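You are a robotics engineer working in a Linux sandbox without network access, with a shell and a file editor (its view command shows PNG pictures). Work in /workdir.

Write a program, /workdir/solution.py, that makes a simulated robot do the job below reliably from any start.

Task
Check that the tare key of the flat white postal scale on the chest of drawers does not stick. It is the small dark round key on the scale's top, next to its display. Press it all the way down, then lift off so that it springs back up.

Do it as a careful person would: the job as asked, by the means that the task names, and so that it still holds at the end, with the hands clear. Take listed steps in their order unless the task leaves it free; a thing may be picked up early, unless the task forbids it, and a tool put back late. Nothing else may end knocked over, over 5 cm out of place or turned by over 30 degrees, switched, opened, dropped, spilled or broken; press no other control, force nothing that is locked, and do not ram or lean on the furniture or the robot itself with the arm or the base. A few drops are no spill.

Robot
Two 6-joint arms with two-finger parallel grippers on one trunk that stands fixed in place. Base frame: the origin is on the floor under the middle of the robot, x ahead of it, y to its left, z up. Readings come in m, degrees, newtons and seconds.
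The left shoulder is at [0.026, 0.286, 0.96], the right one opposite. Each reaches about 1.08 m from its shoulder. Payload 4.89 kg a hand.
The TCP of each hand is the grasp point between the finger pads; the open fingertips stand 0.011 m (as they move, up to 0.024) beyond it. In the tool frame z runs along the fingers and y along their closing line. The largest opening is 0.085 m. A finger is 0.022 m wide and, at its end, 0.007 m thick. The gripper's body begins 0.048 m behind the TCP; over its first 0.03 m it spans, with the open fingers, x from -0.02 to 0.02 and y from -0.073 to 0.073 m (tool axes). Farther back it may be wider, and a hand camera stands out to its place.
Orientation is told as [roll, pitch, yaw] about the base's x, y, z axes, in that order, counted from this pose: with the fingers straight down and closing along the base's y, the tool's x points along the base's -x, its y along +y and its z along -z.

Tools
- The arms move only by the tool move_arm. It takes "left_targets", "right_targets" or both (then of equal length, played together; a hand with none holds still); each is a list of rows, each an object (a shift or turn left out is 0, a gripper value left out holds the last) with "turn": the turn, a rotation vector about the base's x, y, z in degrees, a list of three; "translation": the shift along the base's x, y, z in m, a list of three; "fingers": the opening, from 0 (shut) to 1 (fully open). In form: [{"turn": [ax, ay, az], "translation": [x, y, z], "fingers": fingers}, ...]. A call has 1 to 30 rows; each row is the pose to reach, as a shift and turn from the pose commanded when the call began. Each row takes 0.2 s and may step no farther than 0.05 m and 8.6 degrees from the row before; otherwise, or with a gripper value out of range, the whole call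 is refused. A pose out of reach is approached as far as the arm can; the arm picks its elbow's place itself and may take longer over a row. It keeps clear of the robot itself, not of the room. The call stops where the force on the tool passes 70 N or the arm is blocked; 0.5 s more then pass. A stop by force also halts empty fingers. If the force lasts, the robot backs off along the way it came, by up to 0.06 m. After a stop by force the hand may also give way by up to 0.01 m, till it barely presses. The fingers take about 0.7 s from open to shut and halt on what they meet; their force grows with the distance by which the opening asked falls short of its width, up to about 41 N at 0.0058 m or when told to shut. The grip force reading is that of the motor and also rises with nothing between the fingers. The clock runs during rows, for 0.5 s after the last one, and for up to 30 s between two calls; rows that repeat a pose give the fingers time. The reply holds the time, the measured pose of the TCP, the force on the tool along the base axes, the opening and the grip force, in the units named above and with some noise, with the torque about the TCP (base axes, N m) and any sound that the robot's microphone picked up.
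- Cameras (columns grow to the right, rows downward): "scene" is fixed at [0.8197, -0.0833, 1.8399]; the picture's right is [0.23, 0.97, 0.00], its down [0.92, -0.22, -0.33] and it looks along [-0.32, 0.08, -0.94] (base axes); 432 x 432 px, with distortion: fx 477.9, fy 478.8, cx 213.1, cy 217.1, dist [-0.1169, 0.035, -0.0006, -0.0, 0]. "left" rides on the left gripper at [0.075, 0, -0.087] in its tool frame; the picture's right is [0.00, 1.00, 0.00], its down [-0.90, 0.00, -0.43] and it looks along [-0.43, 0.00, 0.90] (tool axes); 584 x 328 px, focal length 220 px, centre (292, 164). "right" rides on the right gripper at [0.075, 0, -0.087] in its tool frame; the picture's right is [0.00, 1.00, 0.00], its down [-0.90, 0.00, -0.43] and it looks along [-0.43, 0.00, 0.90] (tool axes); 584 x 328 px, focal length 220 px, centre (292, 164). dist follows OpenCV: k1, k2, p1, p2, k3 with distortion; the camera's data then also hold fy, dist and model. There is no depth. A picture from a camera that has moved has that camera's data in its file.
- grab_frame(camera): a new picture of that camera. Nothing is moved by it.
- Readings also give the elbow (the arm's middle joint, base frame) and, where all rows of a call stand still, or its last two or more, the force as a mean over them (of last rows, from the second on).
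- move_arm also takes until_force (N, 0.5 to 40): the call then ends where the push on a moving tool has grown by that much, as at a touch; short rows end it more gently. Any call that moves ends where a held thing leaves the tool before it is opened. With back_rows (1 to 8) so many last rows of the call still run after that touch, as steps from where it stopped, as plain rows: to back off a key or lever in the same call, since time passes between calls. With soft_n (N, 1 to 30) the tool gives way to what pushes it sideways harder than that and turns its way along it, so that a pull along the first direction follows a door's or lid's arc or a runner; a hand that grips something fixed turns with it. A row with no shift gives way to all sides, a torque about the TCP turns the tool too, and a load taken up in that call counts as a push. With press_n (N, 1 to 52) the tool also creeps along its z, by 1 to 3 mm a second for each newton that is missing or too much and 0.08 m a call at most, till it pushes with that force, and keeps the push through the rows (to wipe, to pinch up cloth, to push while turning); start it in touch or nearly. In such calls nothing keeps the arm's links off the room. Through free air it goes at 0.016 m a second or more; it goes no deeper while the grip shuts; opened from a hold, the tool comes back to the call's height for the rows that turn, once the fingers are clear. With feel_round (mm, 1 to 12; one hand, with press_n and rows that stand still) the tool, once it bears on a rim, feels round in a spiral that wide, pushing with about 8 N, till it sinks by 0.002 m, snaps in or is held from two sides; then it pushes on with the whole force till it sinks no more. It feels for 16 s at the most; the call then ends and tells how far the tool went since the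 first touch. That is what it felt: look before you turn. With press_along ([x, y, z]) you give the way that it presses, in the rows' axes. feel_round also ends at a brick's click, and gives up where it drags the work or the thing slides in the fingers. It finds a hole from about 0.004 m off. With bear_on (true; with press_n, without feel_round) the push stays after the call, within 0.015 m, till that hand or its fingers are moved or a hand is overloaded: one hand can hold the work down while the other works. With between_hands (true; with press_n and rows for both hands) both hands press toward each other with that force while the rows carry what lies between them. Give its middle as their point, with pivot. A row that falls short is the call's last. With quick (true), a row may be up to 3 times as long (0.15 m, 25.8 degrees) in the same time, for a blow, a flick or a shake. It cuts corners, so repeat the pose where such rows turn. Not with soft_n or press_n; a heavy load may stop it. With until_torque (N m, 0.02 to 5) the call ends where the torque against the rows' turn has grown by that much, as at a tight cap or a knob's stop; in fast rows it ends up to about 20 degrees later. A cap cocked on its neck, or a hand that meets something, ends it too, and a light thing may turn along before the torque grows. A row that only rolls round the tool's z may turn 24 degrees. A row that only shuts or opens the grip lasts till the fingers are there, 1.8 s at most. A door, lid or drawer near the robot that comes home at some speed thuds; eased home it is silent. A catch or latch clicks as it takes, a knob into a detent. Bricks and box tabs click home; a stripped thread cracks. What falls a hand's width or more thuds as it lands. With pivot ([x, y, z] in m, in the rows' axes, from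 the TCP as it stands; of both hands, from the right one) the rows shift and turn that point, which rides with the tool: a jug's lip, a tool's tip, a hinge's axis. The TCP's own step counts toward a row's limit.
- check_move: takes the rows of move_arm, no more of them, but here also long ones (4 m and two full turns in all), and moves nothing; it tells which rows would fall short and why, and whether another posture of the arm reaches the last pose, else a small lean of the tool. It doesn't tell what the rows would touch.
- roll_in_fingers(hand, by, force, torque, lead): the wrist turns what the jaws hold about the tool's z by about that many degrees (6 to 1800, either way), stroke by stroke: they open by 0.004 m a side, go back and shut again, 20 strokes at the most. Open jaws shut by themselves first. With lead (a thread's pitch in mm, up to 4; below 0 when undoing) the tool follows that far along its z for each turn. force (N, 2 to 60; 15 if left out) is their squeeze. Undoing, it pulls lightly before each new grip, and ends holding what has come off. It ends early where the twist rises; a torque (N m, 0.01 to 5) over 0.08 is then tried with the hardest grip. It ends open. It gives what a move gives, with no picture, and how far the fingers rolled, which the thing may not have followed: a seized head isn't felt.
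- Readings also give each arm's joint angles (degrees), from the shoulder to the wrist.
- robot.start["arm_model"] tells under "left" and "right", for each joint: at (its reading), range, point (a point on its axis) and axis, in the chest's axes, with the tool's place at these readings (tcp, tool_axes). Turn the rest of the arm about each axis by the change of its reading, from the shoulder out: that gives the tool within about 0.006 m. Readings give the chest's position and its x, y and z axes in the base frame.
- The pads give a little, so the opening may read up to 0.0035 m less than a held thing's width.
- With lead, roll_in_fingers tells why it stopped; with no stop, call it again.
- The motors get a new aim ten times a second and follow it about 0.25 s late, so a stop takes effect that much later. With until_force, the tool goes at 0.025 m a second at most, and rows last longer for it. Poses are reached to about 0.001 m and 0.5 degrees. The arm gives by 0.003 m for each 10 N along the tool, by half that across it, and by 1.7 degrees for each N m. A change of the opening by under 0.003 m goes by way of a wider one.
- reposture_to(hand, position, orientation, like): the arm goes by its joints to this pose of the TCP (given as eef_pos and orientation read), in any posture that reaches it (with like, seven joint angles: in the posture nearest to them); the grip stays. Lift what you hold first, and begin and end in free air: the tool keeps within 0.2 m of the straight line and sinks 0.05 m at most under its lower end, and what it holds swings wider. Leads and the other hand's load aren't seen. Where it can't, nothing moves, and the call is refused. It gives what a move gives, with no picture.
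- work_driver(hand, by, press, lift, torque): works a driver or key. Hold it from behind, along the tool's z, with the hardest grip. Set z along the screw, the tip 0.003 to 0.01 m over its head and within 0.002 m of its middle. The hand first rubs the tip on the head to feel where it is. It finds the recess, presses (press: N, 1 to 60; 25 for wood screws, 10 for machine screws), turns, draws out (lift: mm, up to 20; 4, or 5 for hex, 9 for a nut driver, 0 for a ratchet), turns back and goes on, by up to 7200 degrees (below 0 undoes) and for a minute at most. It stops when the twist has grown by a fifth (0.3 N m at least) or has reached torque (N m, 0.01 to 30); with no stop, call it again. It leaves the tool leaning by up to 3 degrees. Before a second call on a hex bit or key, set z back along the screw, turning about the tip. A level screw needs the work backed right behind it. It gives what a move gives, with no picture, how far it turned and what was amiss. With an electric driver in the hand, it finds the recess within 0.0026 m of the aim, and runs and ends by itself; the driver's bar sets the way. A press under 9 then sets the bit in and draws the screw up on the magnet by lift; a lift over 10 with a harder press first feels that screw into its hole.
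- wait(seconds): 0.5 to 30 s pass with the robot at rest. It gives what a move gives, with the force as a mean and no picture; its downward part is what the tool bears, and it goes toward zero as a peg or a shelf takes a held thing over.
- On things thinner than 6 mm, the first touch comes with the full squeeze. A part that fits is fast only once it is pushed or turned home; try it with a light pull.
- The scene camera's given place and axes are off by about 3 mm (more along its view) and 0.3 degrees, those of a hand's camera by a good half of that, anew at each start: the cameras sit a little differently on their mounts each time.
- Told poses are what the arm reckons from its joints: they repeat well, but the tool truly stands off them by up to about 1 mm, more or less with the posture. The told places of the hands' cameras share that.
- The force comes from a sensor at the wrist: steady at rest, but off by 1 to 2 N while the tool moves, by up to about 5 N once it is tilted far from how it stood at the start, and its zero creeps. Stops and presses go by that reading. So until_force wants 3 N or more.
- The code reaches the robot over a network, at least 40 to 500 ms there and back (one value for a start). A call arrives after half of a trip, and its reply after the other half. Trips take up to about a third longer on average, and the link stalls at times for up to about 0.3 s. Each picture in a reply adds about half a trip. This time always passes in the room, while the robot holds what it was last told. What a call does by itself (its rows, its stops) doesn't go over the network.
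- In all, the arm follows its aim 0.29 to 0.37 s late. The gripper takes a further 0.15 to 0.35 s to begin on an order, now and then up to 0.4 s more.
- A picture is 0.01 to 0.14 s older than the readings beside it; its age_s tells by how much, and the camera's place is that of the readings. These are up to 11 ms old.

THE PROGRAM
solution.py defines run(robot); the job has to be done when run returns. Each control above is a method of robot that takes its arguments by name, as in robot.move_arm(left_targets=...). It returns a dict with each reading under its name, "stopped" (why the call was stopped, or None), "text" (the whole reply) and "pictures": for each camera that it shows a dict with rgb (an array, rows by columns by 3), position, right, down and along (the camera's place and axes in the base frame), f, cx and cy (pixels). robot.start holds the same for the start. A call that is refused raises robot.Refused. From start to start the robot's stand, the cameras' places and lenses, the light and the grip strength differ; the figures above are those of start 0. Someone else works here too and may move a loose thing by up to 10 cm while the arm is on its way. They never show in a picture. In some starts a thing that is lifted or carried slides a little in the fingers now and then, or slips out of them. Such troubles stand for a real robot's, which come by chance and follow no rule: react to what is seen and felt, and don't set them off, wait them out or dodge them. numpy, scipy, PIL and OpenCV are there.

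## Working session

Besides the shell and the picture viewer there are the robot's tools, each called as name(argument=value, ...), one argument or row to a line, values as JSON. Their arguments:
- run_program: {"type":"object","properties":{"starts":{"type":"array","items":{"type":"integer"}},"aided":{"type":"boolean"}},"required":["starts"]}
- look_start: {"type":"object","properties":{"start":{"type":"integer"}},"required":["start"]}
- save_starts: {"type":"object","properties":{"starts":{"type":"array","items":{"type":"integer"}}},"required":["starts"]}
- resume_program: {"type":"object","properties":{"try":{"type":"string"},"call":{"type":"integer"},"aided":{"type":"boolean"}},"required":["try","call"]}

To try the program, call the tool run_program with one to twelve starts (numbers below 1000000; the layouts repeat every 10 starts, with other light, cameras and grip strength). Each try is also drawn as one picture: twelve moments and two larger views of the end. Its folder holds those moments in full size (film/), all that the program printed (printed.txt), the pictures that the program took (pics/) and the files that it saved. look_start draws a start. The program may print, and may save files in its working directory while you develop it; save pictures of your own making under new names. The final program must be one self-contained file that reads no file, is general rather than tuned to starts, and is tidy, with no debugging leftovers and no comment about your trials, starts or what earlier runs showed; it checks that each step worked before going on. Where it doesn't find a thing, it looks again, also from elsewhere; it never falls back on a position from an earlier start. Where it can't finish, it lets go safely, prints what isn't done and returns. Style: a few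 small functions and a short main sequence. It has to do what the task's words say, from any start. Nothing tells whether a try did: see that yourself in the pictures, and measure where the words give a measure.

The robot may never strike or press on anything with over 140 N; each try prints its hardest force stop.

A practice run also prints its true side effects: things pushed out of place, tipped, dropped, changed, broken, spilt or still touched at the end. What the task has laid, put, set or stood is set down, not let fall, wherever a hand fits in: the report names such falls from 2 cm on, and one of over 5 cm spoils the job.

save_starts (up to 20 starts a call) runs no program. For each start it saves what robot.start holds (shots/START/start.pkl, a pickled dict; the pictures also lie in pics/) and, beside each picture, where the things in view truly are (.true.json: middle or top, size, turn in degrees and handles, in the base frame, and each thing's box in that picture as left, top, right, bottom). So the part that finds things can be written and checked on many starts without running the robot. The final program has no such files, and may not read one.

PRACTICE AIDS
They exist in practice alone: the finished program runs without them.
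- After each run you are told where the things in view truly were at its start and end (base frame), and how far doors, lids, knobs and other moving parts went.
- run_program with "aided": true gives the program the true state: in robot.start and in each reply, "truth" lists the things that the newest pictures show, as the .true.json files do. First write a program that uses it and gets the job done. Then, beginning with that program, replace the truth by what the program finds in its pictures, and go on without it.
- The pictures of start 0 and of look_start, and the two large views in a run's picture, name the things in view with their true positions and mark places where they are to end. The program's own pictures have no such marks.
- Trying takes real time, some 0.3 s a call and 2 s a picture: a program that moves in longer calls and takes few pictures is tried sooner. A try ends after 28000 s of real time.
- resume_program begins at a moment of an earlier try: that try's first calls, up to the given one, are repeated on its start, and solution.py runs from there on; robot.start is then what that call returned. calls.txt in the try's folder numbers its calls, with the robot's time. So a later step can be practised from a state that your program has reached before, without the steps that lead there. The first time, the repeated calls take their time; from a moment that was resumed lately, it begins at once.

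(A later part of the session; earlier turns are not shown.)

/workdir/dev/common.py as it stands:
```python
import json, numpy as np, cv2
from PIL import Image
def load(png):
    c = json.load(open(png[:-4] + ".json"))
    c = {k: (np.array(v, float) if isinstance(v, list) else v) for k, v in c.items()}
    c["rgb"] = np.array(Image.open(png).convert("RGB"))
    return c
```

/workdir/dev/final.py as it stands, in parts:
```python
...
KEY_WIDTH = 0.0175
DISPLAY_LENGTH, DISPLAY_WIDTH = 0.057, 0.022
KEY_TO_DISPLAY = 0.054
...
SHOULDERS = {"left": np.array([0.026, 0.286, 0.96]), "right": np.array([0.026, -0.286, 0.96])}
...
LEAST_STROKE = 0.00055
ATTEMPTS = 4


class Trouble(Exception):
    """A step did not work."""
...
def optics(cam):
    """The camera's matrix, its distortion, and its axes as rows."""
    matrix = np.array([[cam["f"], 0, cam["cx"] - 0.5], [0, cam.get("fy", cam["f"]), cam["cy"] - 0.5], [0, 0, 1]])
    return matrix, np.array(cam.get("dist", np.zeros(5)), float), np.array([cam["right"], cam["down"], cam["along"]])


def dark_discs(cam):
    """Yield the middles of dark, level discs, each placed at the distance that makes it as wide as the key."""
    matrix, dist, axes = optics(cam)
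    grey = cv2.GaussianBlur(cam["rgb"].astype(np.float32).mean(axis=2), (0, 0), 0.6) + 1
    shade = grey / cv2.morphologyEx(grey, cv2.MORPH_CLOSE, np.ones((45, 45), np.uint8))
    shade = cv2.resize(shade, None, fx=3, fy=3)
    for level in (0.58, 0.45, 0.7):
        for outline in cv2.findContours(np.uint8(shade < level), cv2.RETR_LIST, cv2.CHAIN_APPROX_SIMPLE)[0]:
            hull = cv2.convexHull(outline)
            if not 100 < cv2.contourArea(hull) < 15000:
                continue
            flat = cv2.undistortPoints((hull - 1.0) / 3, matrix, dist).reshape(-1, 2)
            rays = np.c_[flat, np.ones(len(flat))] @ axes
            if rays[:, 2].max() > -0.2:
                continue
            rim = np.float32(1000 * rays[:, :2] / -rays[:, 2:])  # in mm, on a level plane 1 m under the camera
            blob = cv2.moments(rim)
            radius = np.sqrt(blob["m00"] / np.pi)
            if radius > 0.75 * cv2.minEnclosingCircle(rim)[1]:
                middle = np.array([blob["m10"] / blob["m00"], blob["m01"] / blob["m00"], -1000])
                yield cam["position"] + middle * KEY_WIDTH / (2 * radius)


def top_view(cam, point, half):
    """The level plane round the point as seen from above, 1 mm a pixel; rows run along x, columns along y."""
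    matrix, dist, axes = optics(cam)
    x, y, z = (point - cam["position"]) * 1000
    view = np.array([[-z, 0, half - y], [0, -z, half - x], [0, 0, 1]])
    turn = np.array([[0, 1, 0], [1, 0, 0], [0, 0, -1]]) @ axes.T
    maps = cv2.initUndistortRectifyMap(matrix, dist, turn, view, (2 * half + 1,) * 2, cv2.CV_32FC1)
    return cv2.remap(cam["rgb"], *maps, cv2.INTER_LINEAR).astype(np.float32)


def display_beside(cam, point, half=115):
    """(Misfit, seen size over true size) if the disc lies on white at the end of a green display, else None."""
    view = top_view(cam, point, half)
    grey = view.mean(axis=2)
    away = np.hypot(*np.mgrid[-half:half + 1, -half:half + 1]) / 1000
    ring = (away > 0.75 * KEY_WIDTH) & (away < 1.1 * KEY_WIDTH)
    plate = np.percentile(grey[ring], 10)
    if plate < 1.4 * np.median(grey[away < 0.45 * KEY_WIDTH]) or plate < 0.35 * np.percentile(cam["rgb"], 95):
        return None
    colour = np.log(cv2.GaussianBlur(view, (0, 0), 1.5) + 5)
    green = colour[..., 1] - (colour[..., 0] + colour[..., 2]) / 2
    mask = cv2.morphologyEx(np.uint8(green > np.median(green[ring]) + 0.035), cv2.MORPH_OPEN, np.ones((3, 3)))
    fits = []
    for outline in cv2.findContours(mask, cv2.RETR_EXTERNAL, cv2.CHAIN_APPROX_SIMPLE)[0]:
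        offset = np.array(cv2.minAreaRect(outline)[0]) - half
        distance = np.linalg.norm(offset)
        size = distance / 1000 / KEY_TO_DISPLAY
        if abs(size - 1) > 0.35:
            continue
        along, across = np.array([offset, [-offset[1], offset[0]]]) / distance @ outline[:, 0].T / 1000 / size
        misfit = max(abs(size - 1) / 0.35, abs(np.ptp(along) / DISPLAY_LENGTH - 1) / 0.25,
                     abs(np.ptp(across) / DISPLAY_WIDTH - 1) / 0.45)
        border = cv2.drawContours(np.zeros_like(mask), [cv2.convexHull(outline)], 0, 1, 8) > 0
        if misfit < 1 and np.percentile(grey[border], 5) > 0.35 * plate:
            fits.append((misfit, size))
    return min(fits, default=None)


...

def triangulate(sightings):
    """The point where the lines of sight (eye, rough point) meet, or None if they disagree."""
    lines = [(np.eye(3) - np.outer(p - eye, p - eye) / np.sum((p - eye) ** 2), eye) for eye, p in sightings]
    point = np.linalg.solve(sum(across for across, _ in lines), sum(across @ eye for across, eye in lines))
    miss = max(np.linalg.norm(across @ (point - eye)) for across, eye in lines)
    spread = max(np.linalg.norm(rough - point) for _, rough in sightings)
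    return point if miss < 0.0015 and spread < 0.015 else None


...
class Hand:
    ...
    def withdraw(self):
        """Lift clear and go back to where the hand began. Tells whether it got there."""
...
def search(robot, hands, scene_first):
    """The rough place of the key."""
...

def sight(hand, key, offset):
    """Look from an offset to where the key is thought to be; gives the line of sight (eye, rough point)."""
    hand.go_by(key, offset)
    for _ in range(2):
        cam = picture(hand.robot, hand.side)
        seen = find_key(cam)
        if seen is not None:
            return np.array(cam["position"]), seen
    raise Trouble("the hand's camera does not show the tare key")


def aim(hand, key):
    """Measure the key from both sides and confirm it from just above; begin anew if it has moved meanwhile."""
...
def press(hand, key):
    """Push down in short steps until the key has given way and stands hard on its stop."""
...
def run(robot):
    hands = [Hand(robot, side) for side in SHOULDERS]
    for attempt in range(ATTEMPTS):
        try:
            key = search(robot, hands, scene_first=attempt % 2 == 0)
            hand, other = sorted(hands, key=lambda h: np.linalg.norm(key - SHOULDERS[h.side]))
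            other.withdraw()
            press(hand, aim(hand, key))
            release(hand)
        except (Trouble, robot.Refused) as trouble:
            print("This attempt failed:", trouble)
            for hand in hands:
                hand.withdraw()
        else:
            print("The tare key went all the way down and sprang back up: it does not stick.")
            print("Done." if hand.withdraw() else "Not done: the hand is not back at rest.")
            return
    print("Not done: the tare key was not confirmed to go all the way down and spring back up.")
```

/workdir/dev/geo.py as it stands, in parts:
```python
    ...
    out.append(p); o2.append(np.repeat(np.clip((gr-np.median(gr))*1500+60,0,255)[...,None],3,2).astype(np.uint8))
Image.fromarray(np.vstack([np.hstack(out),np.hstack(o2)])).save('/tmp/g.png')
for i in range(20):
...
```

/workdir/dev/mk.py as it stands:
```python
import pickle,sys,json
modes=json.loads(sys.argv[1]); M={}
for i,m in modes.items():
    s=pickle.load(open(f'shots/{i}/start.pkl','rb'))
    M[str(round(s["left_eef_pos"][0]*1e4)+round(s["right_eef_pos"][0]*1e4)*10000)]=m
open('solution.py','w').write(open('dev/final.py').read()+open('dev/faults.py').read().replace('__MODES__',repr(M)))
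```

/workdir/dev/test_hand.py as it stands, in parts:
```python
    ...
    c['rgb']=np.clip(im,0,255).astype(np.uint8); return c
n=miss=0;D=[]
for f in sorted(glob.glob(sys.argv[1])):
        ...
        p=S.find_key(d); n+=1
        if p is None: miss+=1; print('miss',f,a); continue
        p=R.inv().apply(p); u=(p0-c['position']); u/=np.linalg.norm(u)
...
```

run_program(
  starts=[18,19,21,22,24,25],
  aided=true,
)

```text
start 18: the program ran to its end; ended at 52 s after 45 calls; force stops 0; side effects: none; picture: runs/009_start18/film.png
truly, at the start (base frame, m): postal scale tare button middle [0.824, 0.015, 0.969], slid to -0.0 (shut 0.0, open 0.002)
truly, at the end (base frame, m): postal scale tare button middle [0.824, 0.015, 0.969], slid to -0.0 (shut 0.0, open 0.002)
truly, parts that move: postal scale tare button slides from 0 (shut) to 2 (open) mm: -0 at the start, -0 to 2 on the way, -0 at the end; top craft chest drawer slides from 0 (shut) to 343 (open) mm: 0 at the start, 0 to 0 on the way, 0 at the end; second craft chest drawer slides from 0 (shut) to 343 (open) mm: 0 at the start, 0 to 0 on the way, 0 at the end
MODE ['shift', [0.1, 0, 0]]
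The key is down on its stop under 7.2 N and has clicked.
  stroke 2.17 [(0.0, 6.1), (0.1, 4.8), (0.1, 4.8), (0.2, 3.2), (0.2, 2.3), (0.2, 2.6), (0.8, 0.9), (1.2, 0.8), (1.8, 0.1), (2.2, 0.1), (3.3, -1.7), (3.3, -1.4), (4.6, -0.8), (5.5, -0.7)]
The tare key went all the way down and sprang back up: it does not stick.
Done.

start 19: the program ran to its end; ended at 46 s after 37 calls; force stops 0; side effects: none; picture: runs/009_start19/film.png
truly, at the start (base frame, m): postal scale tare button middle [0.824, 0.065, 0.969], slid to -0.0 (shut 0.0, open 0.002)
truly, at the end (base frame, m): postal scale tare button middle [0.824, 0.065, 0.969], slid to -0.0 (shut 0.0, open 0.002)
truly, parts that move: postal scale tare button slides from 0 (shut) to 2 (open) mm: -0 at the start, -0 to 2 on the way, -0 at the end; top craft chest drawer slides from 0 (shut) to 343 (open) mm: 0 at the start, 0 to 0 on the way, 0 at the end; second craft chest drawer slides from 0 (shut) to 343 (open) mm: 0 at the start, 0 to 0 on the way, 0 at the end
MODE ['shift', [-0.1, 0, 0]]
The key is down on its stop under 6.3 N and has clicked.
  stroke 1.59 [(0.0, 5.6), (0.0, 4.2), (0.1, 2.9), (0.1, 2.7), (0.6, 1.8), (1.2, 1.1), (1.6, 0.9), (2.3, -0.7), (2.5, -0.7), (3.3, -0.4), (4.5, -0.2), (4.5, -0.2), (5.7, -0.4)]
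The tare key went all the way down and sprang back up: it does not stick.
Done.

start 21: the program ran to its end; ended at 68 s after 46 calls; force stops 0; side effects: none; picture: runs/009_start21/film.png
truly, at the start (base frame, m): postal scale tare button middle [0.874, 0.015, 0.969], slid to -0.0 (shut 0.0, open 0.002)
truly, at the end (base frame, m): postal scale tare button middle [0.874, 0.015, 0.969], slid to -0.0 (shut 0.0, open 0.002)
truly, parts that move: postal scale tare button slides from 0 (shut) to 2 (open) mm: -0 at the start, -0 to 2 on the way, -0 at the end; top craft chest drawer slides from 0 (shut) to 343 (open) mm: 0 at the start, 0 to 0 on the way, 0 at the end; second craft chest drawer slides from 0 (shut) to 343 (open) mm: 0 at the start, 0 to 0 on the way, 0 at the end
MODE ['shift', [0.07, -0.07, 0]]
The key is down on its stop under 7.2 N and has clicked.
  stroke 1.47 [(0.0, 7.8), (-0.0, 6.3), (-0.0, 6.4), (0.1, 5.1), (0.2, 3.6), (0.2, 3.5), (0.7, 2.6), (1.1, 2.2), (1.5, 1.6), (2.8, 0.3), (2.9, 0.4), (3.7, 0.3), (4.9, 0.6), (4.9, 0.5), (5.9, 0.5)]
The tare key went all the way down and sprang back up: it does not stick.
Done.

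start 22: the program ran to its end; ended at 64 s after 57 calls; force stops 0; side effects: none; picture: runs/009_start22/film.png
truly, at the start (base frame, m): postal scale tare button middle [0.824, 0.015, 0.969], slid to -0.0 (shut 0.0, open 0.002)
truly, at the end (base frame, m): postal scale tare button middle [0.824, 0.015, 0.969], slid to -0.0 (shut 0.0, open 0.002)
truly, parts that move: postal scale tare button slides from 0 (shut) to 2 (open) mm: -0 at the start, -0 to 2 on the way, -0 at the end; top craft chest drawer slides from 0 (shut) to 343 (open) mm: 0 at the start, 0 to 0 on the way, 0 at the end; second craft chest drawer slides from 0 (shut) to 343 (open) mm: 0 at the start, 0 to 0 on the way, 0 at the end
MODE ['reach']
[0.974  0.015  0.9695] left every row is in reach
[0.974  0.015  0.9695] right every row is in reach
[ 0.945  -0.056   0.9695] left every row is in reach
[ 0.945  -0.056   0.9695] right every row is in reach
[0.945  0.086  0.9695] left every row is in reach
[0.945  0.086  0.9695] right every row is in reach
[ 0.874  -0.085   0.9695] left every row is in reach
[ 0.874  -0.085   0.9695] right every row is in reach
[0.724  0.015  0.9695] left every row is in reach
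[0.724  0.015  0.9695] right every row is in reach
[0.824  0.165  0.9695] left every row is in reach
[0.824  0.165  0.9695] right every row is in reach
[0.724  0.065  0.9695] left every row is in reach
[0.724  0.065  0.9695] right every row is in reach
The key is down on its stop under 7.7 N and has clicked.
  stroke 1.97 [(0.0, 7.7), (0.1, 6.3), (0.1, 4.9), (0.1, 4.6), (0.2, 3.0), (0.6, 2.1), (0.6, 2.0), (1.5, 1.1), (2.0, 0.9), (2.2, 0.2), (3.4, -0.3), (4.3, -0.2), (4.2, 0.0), (5.4, -0.2)]
The tare key went all the way down and sprang back up: it does not stick.
Done.

start 24: the program ran to its end; ended at 49 s after 39 calls; force stops 0; side effects: none; picture: runs/009_start24/film.png
truly, at the start (base frame, m): postal scale tare button middle [0.874, 0.015, 0.969], slid to -0.0 (shut 0.0, open 0.002)
truly, at the end (base frame, m): postal scale tare button middle [0.874, 0.015, 0.969], slid to -0.0 (shut 0.0, open 0.002)
truly, parts that move: postal scale tare button slides from 0 (shut) to 2 (open) mm: -0 at the start, -0 to 2 on the way, -0 at the end; top craft chest drawer slides from 0 (shut) to 343 (open) mm: 0 at the start, 0 to 0 on the way, 0 at the end; second craft chest drawer slides from 0 (shut) to 343 (open) mm: 0 at the start, 0 to 0 on the way, 0 at the end
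MODE ['beside', [0.006, 0.004, 0]]
The key is down on its stop under 6.2 N and has clicked.
  stroke 2.08 [(0.0, 6.0), (0.1, 4.5), (0.1, 4.2), (0.2, 2.6), (0.7, 1.9), (1.3, 1.5), (1.7, 1.5), (2.1, 1.0), (3.3, 0.0), (3.4, -0.2), (4.3, -0.2), (5.2, -0.1)]
The tare key went all the way down and sprang back up: it does not stick.
Done.

start 25: the program ran to its end; ended at 61 s after 40 calls; force stops 0; side effects: none; picture: runs/009_start25/film.png
truly, at the start (base frame, m): postal scale tare button middle [0.824, 0.015, 0.969], slid to -0.0 (shut 0.0, open 0.002)
truly, at the end (base frame, m): postal scale tare button middle [0.824, 0.015, 0.969], slid to -0.0 (shut 0.0, open 0.002)
truly, parts that move: postal scale tare button slides from 0 (shut) to 2 (open) mm: -0 at the start, -0 to 2 on the way, -0 at the end; top craft chest drawer slides from 0 (shut) to 343 (open) mm: 0 at the start, 0 to 0 on the way, 0 at the end; second craft chest drawer slides from 0 (shut) to 343 (open) mm: 0 at the start, 0 to 0 on the way, 0 at the end
MODE ['beside', [-0.006, -0.004, 0]]
The key is down on its stop under 7.7 N and has clicked.
  stroke 2.17 [(0.0, 7.7), (0.1, 6.1), (0.2, 4.6), (0.2, 4.8), (0.2, 3.2), (0.8, 2.2), (0.8, 2.3), (1.4, 1.8), (1.9, 1.2), (2.2, 0.7), (3.1, -0.6), (4.2, -0.3), (4.1, -0.4), (5.2, -0.9)]
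The tare key went all the way down and sprang back up: it does not stick.
Done.
```

```bash
cd /workdir; python3 - <<'EOF'
s=open('dev/test_hand.py').read()
s=s.replace("if p is None: miss+=1; print('miss',f,a); continue","if p is None: miss+=1; print('miss',f,a); BAD.append((d,None)); continue\n        if np.linalg.norm(R.inv().apply(p)-p0)>.03: print('far',f,a,p0*1000,R.inv().apply(p)*1000); BAD.append((d,p))")
s=s.replace("n=miss=0","BAD=[];n=miss=0")
s+='''
if BAD: Image.fromarray(np.vstack([np.hstack([d['rgb'],cv2.resize(S.top_view(d,p,115).astype(np.uint8),(328,328)) if p is not None else np.zeros((328,328,3),np.uint8)]) for d,p in BAD[:5]])).save('/tmp/bad.png')
'''
open('dev/test_hand.py','w').write(s)
EOF
python3 dev/test_hand.py 'runs/008_start1[24]/pics/*.png'
```

```text
miss runs/008_start12/pics/003_right.png 0
far runs/008_start12/pics/008_right.png 5 [820.9  13.4 973.1] [ 792.6  -94.7 1078.9]
48 1 [19.6 10.4] [135.9  72.3] [76.  39.2]
```

View /tmp/bad.png

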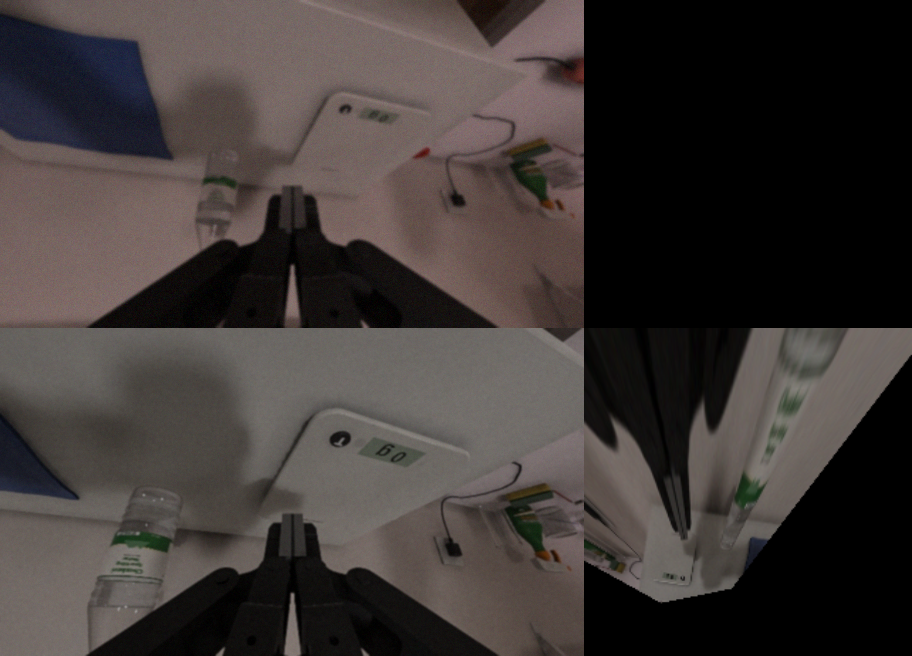

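```bash
cd /workdir; python3 - <<'EOF'
s=open('dev/final.py').read()
a=s.index('def dark_discs'); b=s.index('def top_view')
s=s[:a]+'''def dark_discs(cam, darkness):
    """Yield the middles of dark, level discs, each placed at the distance that makes it as wide as the key."""
    matrix, dist, axes = optics(cam)
    grey = cv2.GaussianBlur(cam["rgb"].astype(np.float32).mean(axis=2), (0, 0), 0.6) + 1
    shade = grey / cv2.morphologyEx(grey, cv2.MORPH_CLOSE, np.ones((45, 45), np.uint8))
    dark = np.uint8(cv2.resize(shade, None, fx=3, fy=3) < darkness)
    for outline in cv2.findContours(dark, cv2.RETR_LIST, cv2.CHAIN_APPROX_SIMPLE)[0]:
        hull = cv2.convexHull(outline)
        if not 100 < cv2.contourArea(hull) < 15000:
            continue
        flat = cv2.undistortPoints((hull - 1.0) / 3, matrix, dist).reshape(-1, 2)
        rays = np.c_[flat, np.ones(len(flat))] @ axes
        if np.any(rays[:, 2] > -0.33 * np.linalg.norm(rays, axis=1)):  # too flat a view
            continue
        rim = np.float32(1000 * rays[:, :2] / -rays[:, 2:])  # in mm, on a level plane 1 m under the camera
        blob = cv2.moments(rim)
        radius = np.sqrt(blob["m00"] / np.pi)
        if radius > 0.75 * cv2.minEnclosingCircle(rim)[1]:
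            middle = np.array([blob["m10"] / blob["m00"], blob["m01"] / blob["m00"], -1000])
            yield cam["position"] + middle * KEY_WIDTH / (2 * radius)


'''+s[b:]
a=s.index('def display_beside'); b=s.index('def triangulate')
s=s[:a]+'''def pale_green_patches(view, ring):
    """Yield the outlines of solid, pale green patches wholly surrounded by white like that of the ring."""
    grey = view.mean(axis=2)
    colour = np.log(cv2.GaussianBlur(view, (0, 0), 1.5) + 5)
    green = colour[..., 1] - (colour[..., 0] + colour[..., 2]) / 2
    green -= np.median(green[ring])
    mask = cv2.morphologyEx(np.uint8(green > 0.035), cv2.MORPH_OPEN, np.ones((3, 3), np.uint8))
    for outline in cv2.findContours(mask, cv2.RETR_EXTERNAL, cv2.CHAIN_APPROX_SIMPLE)[0]:
        hull = cv2.convexHull(outline)
        if cv2.contourArea(outline) > max(400, 0.7 * cv2.contourArea(hull)):
            inside, border = (cv2.drawContours(np.zeros_like(mask), [hull], 0, 1, pen) > 0 for pen in (-1, 8))
            if np.median(green[inside]) < 0.2 and np.percentile(grey[border], 5) > 0.35 * np.median(grey[ring]):
                yield outline


def display_fits(cam, point, half=115):
    """If the disc lies on white, yield (misfit, seen size over true size) for what looks like the display beside it."""
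    view = top_view(cam, point, half)
    grey = view.mean(axis=2)
    away = np.hypot(*np.mgrid[-half:half + 1, -half:half + 1]) / 1000
    ring = (away > 0.75 * KEY_WIDTH) & (away < 1.1 * KEY_WIDTH)
    plate = np.percentile(grey[ring], 10)
    if plate < 1.4 * np.median(grey[away < 0.45 * KEY_WIDTH]) or plate < 0.35 * np.percentile(cam["rgb"], 95):
        return
    for outline in pale_green_patches(view, ring):
        offset = np.array(cv2.minAreaRect(outline)[0]) - half
        distance = max(np.linalg.norm(offset), 1.0)
        size = distance / 1000 / KEY_TO_DISPLAY
        along, across = np.array([offset, [-offset[1], offset[0]]]) / distance @ outline[:, 0].T / 1000 / size
        misfit = max(abs(size - 1) / 0.35, abs(np.ptp(along) / DISPLAY_LENGTH - 1) / 0.25,
                     abs(np.ptp(across) / DISPLAY_WIDTH - 1) / 0.45)
        if misfit < 1:
            yield misfit, size


def find_key(cam):
    """The key's middle from one picture, or None. Its direction is exact, its distance only rough."""
    for darkness in (0.58, 0.45, 0.7):
        found = [(*fit, point) for point in dark_discs(cam, darkness) for fit in display_fits(cam, point)]
        if found:
            _, size, point = min(found, key=lambda fit: fit[0])
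            return cam["position"] + (point - cam["position"]) / size
    return None


'''+s[b:]
open('dev/final.py','w').write(s)
EOF
cp dev/final.py solution.py; python3 dev/test_find.py | head -4
cat > dev/test_fp.py <<'EOF'
import sys,glob; sys.path[:0]=['dev']
from common import *
import final as S
from multiprocessing import Pool
cv2.setNumThreads(1)
def job(f):
    rng=np.random.default_rng(abs(hash(f))%2**31)
    c=load(f); p=S.find_key(c)
    if p is not None:
        K,d,A=S.optics(c); q=A@(p-c['position']); u=cv2.projectPoints(q[None],np.zeros(3),np.zeros(3),K,d)[0].ravel()
        m=cv2.circle(np.zeros(c['rgb'].shape[:2],np.uint8),tuple(int(round(v)) for v in u),int(c['f']*.013/q[2])+2,1,-1)
        c['rgb']=cv2.inpaint(c['rgb'],m,3,cv2.INPAINT_TELEA)
    out=[]
    for a in range(3):
        d=dict(c)
        if a:
            im=255*(c['rgb']/255.)**rng.uniform(.8,1.4)
            im=cv2.GaussianBlur(im,(0,0),rng.uniform(.1,1.3))*rng.uniform(.55,1.3)*rng.uniform(.92,1.08,3)+rng.normal(0,rng.uniform(0,5),im.shape)
            d['rgb']=np.clip(im,0,255).astype(np.uint8)
        r=S.find_key(d)
        if r is not None: out.append((f,a,r.round(3),p))
    return out
fs=sorted(glob.glob('runs/00[789]*/pics/*.png')+glob.glob('shots/*/pics/*_scene.png'))
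with Pool() as P: R=sum(P.map(job,fs),[])
print(len(fs)*3,len(R)); [print(r) for r in R[:20]]
EOF
nproc; python3 dev/test_hand.py 'runs/007*/pics/*.png'; python3 dev/test_hand.py 'runs/008_start1[24]/pics/*.png'; python3 dev/test_hand.py 'runs/009*/pics/*.png'; timeout 420 python3 dev/test_fp.py
```

```text
far 42 3 [  0.6 -13.5  49. ]
0 240 [-0.8  0.6 14.6] [3.5 4.9 8.2] [ 9.4 14.7 49. ] 0.04332969685395559 [83, 37, 0]
runs/003_start1/pics/000_left.png [-7.5  3.5  0.6]
runs/003_start1/pics/005_left.png [-3.3  2.3  0.6]
2
miss runs/007_start1/pics/008_left.png 0
144 1 [3.  0.1] [29.3  0.6] [10.1  0.4]
miss runs/008_start12/pics/003_right.png 0
48 1 [1.6 0.1] [5.7 0.5] [5.3 0.4]
miss runs/009_start19/pics/003_left.png 0
miss runs/009_start19/pics/003_left.png 1
miss runs/009_start19/pics/003_left.png 5
far runs/009_start22/pics/022_left.png 4 [820.8  12.6 968.1] [849.8  11.1 944.6]
144 3 [3.5 0.1] [37.4  0.4] [5.4 0.4]
918 0
```

```bash
cd /workdir; cat > dev/margins.py <<'EOF'
import sys,glob; sys.path[:0]=['dev']
from common import *
import final as S
np.set_printoptions(precision=2,suppress=True,linewidth=150)
rows=[];names=[]
for f in sorted(sum([glob.glob(a) for a in sys.argv[1:]],[])):
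    if '/000_l' in f or '/000_r' in f: continue
    c=load(f); p=S.find_key(c)
    if p is None: print('none',f); continue
    u=(p-c['position']); u/=np.linalg.norm(u)
    lv=0;first=None
    for d in (0.58,0.45,0.7):
        ok=[(fit,q) for q in S.dark_discs(c,d) for fit in S.display_fits(c,q)]
        lv+=bool(ok)
        if ok and first is None: first=min(ok,key=lambda t:t[0])
    (mis,size),q=first
    half=115; view=S.top_view(c,q,half); grey=view.mean(2); away=np.hypot(*np.mgrid[-half:half+1,-half:half+1])/1000
    ring=(away>.75*S.KEY_WIDTH)&(away<1.1*S.KEY_WIDTH); plate=np.percentile(grey[ring],10)
    col=np.log(cv2.GaussianBlur(view,(0,0),1.5)+5); g=col[...,1]-(col[...,0]+col[...,2])/2; g-=np.median(g[ring])
    o=min(S.pale_green_patches(view,ring),key=lambda o:abs(np.linalg.norm(np.array(cv2.minAreaRect(o)[0])-half)/54-size)); h=cv2.convexHull(o)
    ins,bo=(cv2.drawContours(np.zeros(grey.shape,np.uint8),[h],0,1,pen)>0 for pen in (-1,8))
    rows.append([lv,mis,size,-u[2],plate/np.median(grey[away<.45*S.KEY_WIDTH]),plate/np.percentile(c['rgb'],95),cv2.contourArea(o)/cv2.contourArea(h),np.median(g[ins]),np.percentile(grey[bo],5)/np.median(grey[ring])]); names.append(f)
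R=np.array(rows); print(len(R))
for j,n in enumerate('levels misfit<1 size steep>.33 contrast>1.4 white>.35 solid>.7 .035<green<.2 border>.35'.split()):
    print(n,np.percentile(R[:,j],[0,2,50,98,100]),names[R[:,j].argmin()],names[R[:,j].argmax()])
EOF
python3 dev/margins.py 'runs/00[79]*/pics/*.png' 'runs/008_start1[0124]/pics/*.png' 'shots/*/pics/*scene.png'
```

```text
158
levels [2. 2. 3. 3. 3.] runs/007_start0/pics/008_left.png runs/007_start0/pics/000_scene.png
misfit<1 [0.04 0.04 0.18 0.4  0.45] runs/007_start0/pics/006_left.png runs/008_start10/pics/003_left.png
size [0.91 0.92 1.05 1.14 1.16] runs/007_start2/pics/011_left.png runs/008_start10/pics/003_left.png
steep>.33 [0.49 0.55 0.96 1.   1.  ] runs/008_start11/pics/003_left.png shots/38/pics/000_scene.png
contrast>1.4 [2.19 2.3  3.45 4.49 4.7 ] shots/58/pics/000_scene.png runs/008_start11/pics/006_left.png
white>.35 [0.57 0.6  0.84 0.93 0.94] runs/008_start10/pics/011_left.png shots/43/pics/000_scene.png
solid>.7 [0.82 0.89 0.96 0.99 1.  ] runs/009_start19/pics/003_left.png runs/007_start1/pics/006_left.png
.035<green<.2 [0.05 0.05 0.07 0.08 0.08] runs/008_start10/pics/013_left.png runs/008_start11/pics/006_left.png
border>.35 [0.45 0.47 0.72 0.77 1.1 ] runs/009_start18/pics/010_left.png runs/008_start12/pics/006_right.png
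```

```bash
cd /workdir; cat > dev/gm.py <<'EOF'
import sys,glob; sys.path[:0]=['dev']
from common import *
import final as S
out=[]
for f in ['runs/008_start10/pics/013_left.png','runs/008_start10/pics/011_left.png','runs/009_start18/pics/010_left.png','runs/009_start19/pics/003_left.png','runs/007_start1/pics/008_left.png']:
    c=load(f); p=S.find_key(c); v=S.top_view(c,p,115)
    away=np.hypot(*np.mgrid[-115:116,-115:116])/1000; ring=(away>.75*S.KEY_WIDTH)&(away<1.1*S.KEY_WIDTH)
    col=np.log(cv2.GaussianBlur(v,(0,0),1.5)+5); g=col[...,1]-(col[...,0]+col[...,2])/2; g-=np.median(g[ring])
    G=np.repeat(np.clip(g*2000+80,0,255)[...,None],3,2); G[g>.035,0]=0
    out.append(np.vstack([v,G]).astype(np.uint8))
Image.fromarray(cv2.resize(np.hstack(out),None,fx=1.5,fy=1.5)).save('/tmp/g.png')
EOF
python3 dev/gm.py
```

```text
(no output)
```

View /tmp/g.png

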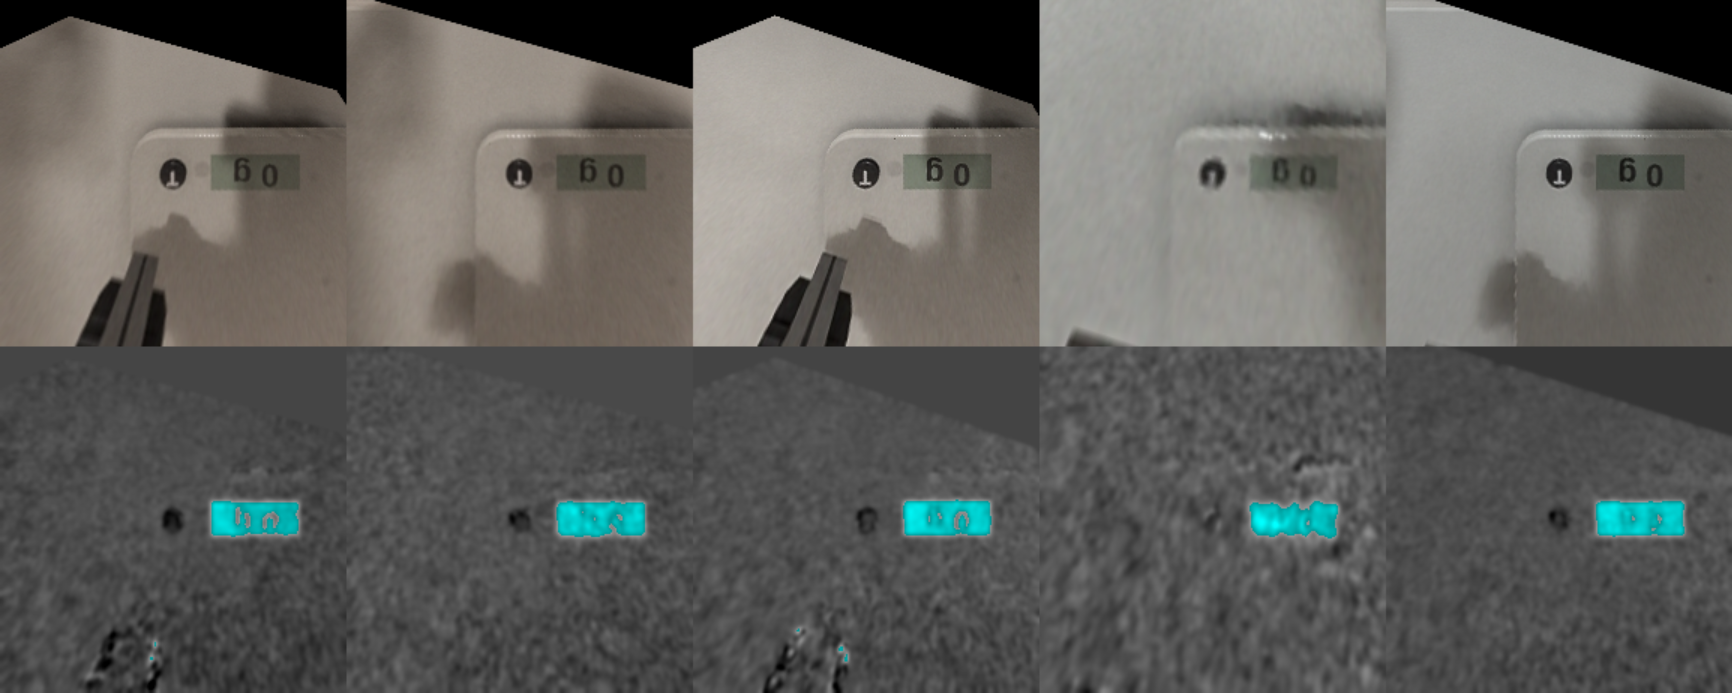

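```bash
cd /workdir; python3 - <<'EOF'
s=open('dev/final.py').read()
s=s.replace("cv2.GaussianBlur(view, (0, 0), 1.5)","cv2.GaussianBlur(view, (0, 0), 2.0)").replace("green > 0.035","green > 0.028").replace("> 0.35 * np.median(grey[ring])","> 0.32 * np.median(grey[ring])")
s=s.replace('''def sight(hand, key, offset):''','''def choose(hands, key, nearer):
    """The hand nearer to the key, or else the farther one, with its fellow out of the way."""
    hand, other = sorted(hands, key=lambda h: np.linalg.norm(key - SHOULDERS[h.side]), reverse=not nearer)
    if not other.withdraw():
        raise Trouble(f"the {other.side} hand is in the way")
    return hand


def sight(hand, key, offset):''')
s=s.replace('''    for attempt in range(ATTEMPTS):
        try:
            key = search(robot, hands, scene_first=attempt % 2 == 0)
            hand, other = sorted(hands, key=lambda h: np.linalg.norm(key - SHOULDERS[h.side]))
            other.withdraw()
            press(hand, aim(hand, key))
''','''    for scene_first, nearer in ATTEMPTS:
        try:
            key = search(robot, hands, scene_first)
            hand = choose(hands, key, nearer)
            key = aim(hand, key)
            press(hand, key)
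''')
s=s.replace('''ATTEMPTS = 4
''','''
# Each attempt: whether it looks with the scene camera first, and whether it presses with the nearer hand.
ATTEMPTS = ((True, True), (False, True), (True, False), (False, False))
''')
open('dev/final.py','w').write(s)
EOF
cp dev/final.py solution.py; python3 dev/test_find.py | head -3;  python3 dev/test_hand.py 'runs/007*/pics/*.png'; python3 dev/test_hand.py 'runs/008_start1[024]/pics/*.png'; python3 dev/test_hand.py 'runs/009*/pics/*.png'; timeout 420 python3 dev/test_fp.py; python3 dev/mk.py '{"23":["blind",["scene","left"]],"26":["blind",["left"]]}'
```

```text
0 240 [-0.8  0.5 14. ] [3.6 4.8 9.4] [ 9.7 13.7 48.8] 0.03818153738975525 [83, 37, 0]
runs/003_start1/pics/000_left.png [-7.5  3.5  0.6]
runs/003_start1/pics/005_left.png [-3.3  2.3  0.6]
miss runs/007_start1/pics/008_left.png 0
miss runs/007_start5/pics/003_left.png 4
144 2 [1.8 0.1] [7.8 0.6] [5.9 0.4]
miss runs/008_start10/pics/003_left.png 0
miss runs/008_start10/pics/003_left.png 1
miss runs/008_start10/pics/003_left.png 4
78 3 [2.1 0.1] [9.1 0.3] [7.1 0.3]
miss runs/009_start19/pics/003_left.png 0
miss runs/009_start19/pics/003_left.png 1
miss runs/009_start19/pics/003_left.png 5
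miss runs/009_start19/pics/008_left.png 0
miss runs/009_start19/pics/008_left.png 1
144 5 [1.4 0.1] [5.7 0.4] [3.8 0.4]
918 0
```

run_program(
  starts=[23,26],
  aided=true,
)

```text
start 23: the program ran to its end; ended at 109 s after 87 calls; force stops 0; side effects: none; picture: runs/010_start23/film.png
truly, at the start (base frame, m): postal scale tare button middle [0.824, 0.065, 0.969], slid to -0.0 (shut 0.0, open 0.002)
truly, at the end (base frame, m): postal scale tare button middle [0.824, 0.065, 0.969], slid to -0.0 (shut 0.0, open 0.002)
truly, parts that move: postal scale tare button slides from 0 (shut) to 2 (open) mm: -0 at the start, -0 to 2 on the way, -0 at the end; top craft chest drawer slides from 0 (shut) to 343 (open) mm: 0 at the start, 0 to 0 on the way, 0 at the end
MODE ['blind', ['scene', 'left']]
  pic scene None
  pic left None
  pic left None
  pic left None
  pic scene None
  pic right [0.81938186 0.06569471 0.96944397]
  pic left None
  pic left None
This attempt failed: the hand's camera does not show the tare key
  pic left None
  pic left None
  pic left None
  pic scene None
  pic right [0.81840846 0.0652107  0.97009719]
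  pic left None
  pic left None
This attempt failed: the hand's camera does not show the tare key
  pic scene None
  pic left None
  pic left None
  pic left None
  pic scene None
  pic right [0.81949982 0.06604271 0.96909149]
  pic right [0.82018717 0.06594712 0.96988628]
  pic right [0.82107    0.06647324 0.97007713]
  pic right [0.82190547 0.06649504 0.96914349]
  pic right [0.82260885 0.0668457  0.96897322]
The key is down on its stop under 6.9 N and has clicked.
  stroke 1.97 [(0.0, 6.2), (0.1, 4.9), (0.1, 4.8), (0.1, 3.6), (0.2, 1.9), (0.2, 2.1), (0.9, 1.1), (1.4, 0.4), (2.0, 0.0), (2.8, -1.1), (2.9, -1.2), (3.9, -1.5), (5.0, -1.3), (4.9, -1.3), (6.1, -1.3)]
The tare key went all the way down and sprang back up: it does not stick.
Done.

start 26: the program ran to its end; ended at 84 s after 62 calls; force stops 0; side effects: none; picture: runs/010_start26/film.png
truly, at the start (base frame, m): postal scale tare button middle [0.824, 0.065, 0.969], slid to -0.0 (shut 0.0, open 0.002)
truly, at the end (base frame, m): postal scale tare button middle [0.824, 0.065, 0.969], slid to -0.0 (shut 0.0, open 0.002)
truly, parts that move: postal scale tare button slides from 0 (shut) to 2 (open) mm: -0 at the start, -0 to 2 on the way, -0 at the end; top craft chest drawer slides from 0 (shut) to 343 (open) mm: 0 at the start, 0 to 0 on the way, 0 at the end; second craft chest drawer slides from 0 (shut) to 343 (open) mm: 0 at the start, 0 to 0 on the way, 0 at the end
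MODE ['blind', ['left']]
  pic scene [0.81981162 0.06769573 0.97699028]
  pic left None
  pic left None
This attempt failed: the hand's camera does not show the tare key
  pic left None
  pic left None
  pic left None
  pic scene [0.81993651 0.06775542 0.97601436]
  pic left None
  pic left None
This attempt failed: the hand's camera does not show the tare key
  pic scene [0.8189537  0.06735875 0.9842838 ]
  pic right [0.82080657 0.06348137 0.97307029]
  pic right [0.8229792  0.06464576 0.97145649]
  pic right [0.82293741 0.06375403 0.97162793]
  pic right [0.82436354 0.06487199 0.97007487]
The key is down on its stop under 6.3 N and has clicked.
  stroke 1.88 [(0.0, 5.3), (-0.0, 4.1), (0.1, 2.5), (0.1, 2.4), (0.6, 1.3), (1.0, 1.0), (1.6, 0.0), (1.9, -0.2), (3.0, -0.8), (4.4, -1.7), (4.3, -1.6), (5.0, -1.9), (6.2, -1.8)]
The tare key went all the way down and sprang back up: it does not stick.
Done.
```

```bash
cd /workdir; cp dev/final.py solution.py; grep -n "DBG\|truth\|open(" solution.py; awk 'length>120' solution.py; wc -l solution.py; md5sum solution.py
```

```text
309 solution.py
75157be43384706e959c50c5d25118b4  solution.py
```

run_program(
  starts=[100,211,322,433,544,655,766,877,988,1099,2104,3217],
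)

```text
start 100: the program ran to its end; ended at 52 s after 45 calls; force stops 0; side effects: none; picture: runs/011_start100/film.png
truly, at the start (base frame, m): postal scale tare button middle [0.824, 0.065, 0.969], slid to -0.0 (shut 0.0, open 0.002)
truly, at the end (base frame, m): postal scale tare button middle [0.824, 0.065, 0.969], slid to -0.0 (shut 0.0, open 0.002)
truly, parts that move: postal scale tare button slides from 0 (shut) to 2 (open) mm: -0 at the start, -0 to 2 on the way, -0 at the end; top craft chest drawer slides from 0 (shut) to 343 (open) mm: 0 at the start, 0 to 0 on the way, 0 at the end; second craft chest drawer slides from 0 (shut) to 343 (open) mm: 0 at the start, 0 to 0 on the way, 0 at the end
The key is down on its stop under 6.3 N and has clicked.
The tare key went all the way down and sprang back up: it does not stick.
Done.

start 211: the program ran to its end; ended at 58 s after 40 calls; force stops 0; side effects: none; picture: runs/011_start211/film.png
truly, at the start (base frame, m): postal scale tare button middle [0.874, 0.015, 0.969], slid to -0.0 (shut 0.0, open 0.002)
truly, at the end (base frame, m): postal scale tare button middle [0.874, 0.015, 0.969], slid to -0.0 (shut 0.0, open 0.002)
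truly, parts that move: postal scale tare button slides from 0 (shut) to 2 (open) mm: -0 at the start, -0 to 2 on the way, -0 at the end; top craft chest drawer slides from 0 (shut) to 343 (open) mm: 0 at the start, 0 to 0 on the way, 0 at the end; second craft chest drawer slides from 0 (shut) to 343 (open) mm: 0 at the start, 0 to 0 on the way, 0 at the end
The key is down on its stop under 6.4 N and has clicked.
The tare key went all the way down and sprang back up: it does not stick.
Done.

start 322: the program ran to its end; ended at 68 s after 45 calls; force stops 0; side effects: none; picture: runs/011_start322/film.png
truly, at the start (base frame, m): postal scale tare button middle [0.824, 0.015, 0.969], slid to -0.0 (shut 0.0, open 0.002)
truly, at the end (base frame, m): postal scale tare button middle [0.824, 0.015, 0.969], slid to -0.0 (shut 0.0, open 0.002)
truly, parts that move: postal scale tare button slides from 0 (shut) to 2 (open) mm: -0 at the start, -0 to 2 on the way, -0 at the end; top craft chest drawer slides from 0 (shut) to 343 (open) mm: 0 at the start, 0 to 0 on the way, 0 at the end; second craft chest drawer slides from 0 (shut) to 343 (open) mm: 0 at the start, 0 to 0 on the way, 0 at the end
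The key is down on its stop under 7.1 N and has clicked.
The tare key went all the way down and sprang back up: it does not stick.
Done.

start 433: the program ran to its end; ended at 56 s after 42 calls; force stops 0; side effects: none; picture: runs/011_start433/film.png
truly, at the start (base frame, m): postal scale tare button middle [0.824, 0.065, 0.969], slid to -0.0 (shut 0.0, open 0.002)
truly, at the end (base frame, m): postal scale tare button middle [0.824, 0.065, 0.969], slid to -0.0 (shut 0.0, open 0.002)
truly, parts that move: postal scale tare button slides from 0 (shut) to 2 (open) mm: -0 at the start, -0 to 2 on the way, -0 at the end; top craft chest drawer slides from 0 (shut) to 343 (open) mm: 0 at the start, 0 to 0 on the way, 0 at the end; second craft chest drawer slides from 0 (shut) to 343 (open) mm: 0 at the start, 0 to 0 on the way, 0 at the end
The key is down on its stop under 6.8 N and has clicked.
The tare key went all the way down and sprang back up: it does not stick.
Done.

start 544: the program ran to its end; ended at 54 s after 43 calls; force stops 0; side effects: none; picture: runs/011_start544/film.png
truly, at the start (base frame, m): postal scale tare button middle [0.874, 0.015, 0.969], slid to -0.0 (shut 0.0, open 0.002)
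truly, at the end (base frame, m): postal scale tare button middle [0.874, 0.015, 0.969], slid to -0.0 (shut 0.0, open 0.002)
truly, parts that move: postal scale tare button slides from 0 (shut) to 2 (open) mm: -0 at the start, -0 to 2 on the way, -0 at the end; top craft chest drawer slides from 0 (shut) to 343 (open) mm: 0 at the start, 0 to 0 on the way, 0 at the end; second craft chest drawer slides from 0 (shut) to 343 (open) mm: 0 at the start, 0 to 0 on the way, 0 at the end
The key is down on its stop under 6.3 N and has clicked.
The tare key went all the way down and sprang back up: it does not stick.
Done.

start 655: the program ran to its end; ended at 62 s after 47 calls; force stops 0; side effects: none; picture: runs/011_start655/film.png
truly, at the start (base frame, m): postal scale tare button middle [0.824, 0.015, 0.969], slid to -0.0 (shut 0.0, open 0.002); postal scale middle [0.91, 0.07, 0.959], turned -90.0 degrees
truly, at the end (base frame, m): postal scale tare button middle [0.824, 0.015, 0.969], slid to -0.0 (shut 0.0, open 0.002); postal scale middle [0.91, 0.07, 0.959], turned -90.0 degrees
truly, parts that move: postal scale tare button slides from 0 (shut) to 2 (open) mm: -0 at the start, -0 to 2 on the way, -0 at the end; top craft chest drawer slides from 0 (shut) to 343 (open) mm: 0 at the start, 0 to 0 on the way, 0 at the end; second craft chest drawer slides from 0 (shut) to 343 (open) mm: 0 at the start, 0 to 0 on the way, 0 at the end
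The key is down on its stop under 7.4 N and has clicked.
The tare key went all the way down and sprang back up: it does not stick.
Done.

start 766: the program ran to its end; ended at 50 s after 41 calls; force stops 0; side effects: none; picture: runs/011_start766/film.png
truly, at the start (base frame, m): postal scale tare button middle [0.824, 0.065, 0.969], slid to -0.0 (shut 0.0, open 0.002)
truly, at the end (base frame, m): postal scale tare button middle [0.824, 0.065, 0.969], slid to -0.0 (shut 0.0, open 0.002)
truly, parts that move: postal scale tare button slides from 0 (shut) to 2 (open) mm: -0 at the start, -0 to 2 on the way, -0 at the end; top craft chest drawer slides from 0 (shut) to 343 (open) mm: 0 at the start, 0 to 0 on the way, 0 at the end; second craft chest drawer slides from 0 (shut) to 343 (open) mm: 0 at the start, 0 to 0 on the way, 0 at the end
The key is down on its stop under 6.5 N and has clicked.
The tare key went all the way down and sprang back up: it does not stick.
Done.

start 877: the program ran to its end; ended at 67 s after 45 calls; force stops 0; side effects: none; picture: runs/011_start877/film.png
truly, at the start (base frame, m): postal scale tare button middle [0.874, 0.015, 0.969], slid to -0.0 (shut 0.0, open 0.002)
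truly, at the end (base frame, m): postal scale tare button middle [0.874, 0.015, 0.969], slid to -0.0 (shut 0.0, open 0.002)
truly, parts that move: postal scale tare button slides from 0 (shut) to 2 (open) mm: -0 at the start, -0 to 2 on the way, -0 at the end; top craft chest drawer slides from 0 (shut) to 343 (open) mm: 0 at the start, 0 to 0 on the way, 0 at the end; second craft chest drawer slides from 0 (shut) to 343 (open) mm: 0 at the start, 0 to 0 on the way, 0 at the end
The key is down on its stop under 6.9 N and has clicked.
The tare key went all the way down and sprang back up: it does not stick.
Done.

start 988: the program ran to its end; ended at 54 s after 44 calls; force stops 0; side effects: none; picture: runs/011_start988/film.png
truly, at the start (base frame, m): postal scale tare button middle [0.824, 0.015, 0.969], slid to -0.0 (shut 0.0, open 0.002)
truly, at the end (base frame, m): postal scale tare button middle [0.824, 0.015, 0.969], slid to -0.0 (shut 0.0, open 0.002)
truly, parts that move: postal scale tare button slides from 0 (shut) to 2 (open) mm: -0 at the start, -0 to 2 on the way, -0 at the end; top craft chest drawer slides from 0 (shut) to 343 (open) mm: 0 at the start, 0 to 0 on the way, 0 at the end; second craft chest drawer slides from 0 (shut) to 343 (open) mm: 0 at the start, 0 to 0 on the way, 0 at the end
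The key is down on its stop under 7.4 N and has clicked.
The tare key went all the way down and sprang back up: it does not stick.
Done.

start 1099: the program ran to its end; ended at 48 s after 39 calls; force stops 0; side effects: none; picture: runs/011_start1099/film.png
truly, at the start (base frame, m): postal scale tare button middle [0.824, 0.065, 0.969], slid to -0.0 (shut 0.0, open 0.002)
truly, at the end (base frame, m): postal scale tare button middle [0.824, 0.065, 0.969], slid to -0.0 (shut 0.0, open 0.002)
truly, parts that move: postal scale tare button slides from 0 (shut) to 2 (open) mm: -0 at the start, -0 to 2 on the way, -0 at the end; top craft chest drawer slides from 0 (shut) to 343 (open) mm: 0 at the start, 0 to 0 on the way, 0 at the end; second craft chest drawer slides from 0 (shut) to 343 (open) mm: 0 at the start, 0 to 0 on the way, 0 at the end
The key is down on its stop under 6.3 N and has clicked.
The tare key went all the way down and sprang back up: it does not stick.
Done.

start 2104: the program ran to its end; ended at 52 s after 42 calls; force stops 0; side effects: none; picture: runs/011_start2104/film.png
truly, at the start (base frame, m): postal scale tare button middle [0.874, 0.015, 0.969], slid to -0.0 (shut 0.0, open 0.002)
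truly, at the end (base frame, m): postal scale tare button middle [0.874, 0.015, 0.969], slid to -0.0 (shut 0.0, open 0.002)
truly, parts that move: postal scale tare button slides from 0 (shut) to 2 (open) mm: -0 at the start, -0 to 2 on the way, -0 at the end; top craft chest drawer slides from 0 (shut) to 343 (open) mm: 0 at the start, 0 to 0 on the way, 0 at the end; second craft chest drawer slides from 0 (shut) to 343 (open) mm: 0 at the start, 0 to 0 on the way, 0 at the end
The key is down on its stop under 6.9 N and has clicked.
The tare key went all the way down and sprang back up: it does not stick.
Done.

start 3217: the program ran to its end; ended at 46 s after 41 calls; force stops 0; side effects: none; picture: runs/011_start3217/film.png
truly, at the start (base frame, m): postal scale tare button middle [0.874, 0.015, 0.969], slid to -0.0 (shut 0.0, open 0.002)
truly, at the end (base frame, m): postal scale tare button middle [0.874, 0.015, 0.969], slid to -0.0 (shut 0.0, open 0.002)
truly, parts that move: postal scale tare button slides from 0 (shut) to 2 (open) mm: -0 at the start, -0 to 2 on the way, -0 at the end; top craft chest drawer slides from 0 (shut) to 343 (open) mm: 0 at the start, 0 to 0 on the way, 0 at the end; second craft chest drawer slides from 0 (shut) to 343 (open) mm: 0 at the start, 0 to 0 on the way, 0 at the end
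The key is down on its stop under 6.4 N and has clicked.
The tare key went all the way down and sprang back up: it does not stick.
Done.
```

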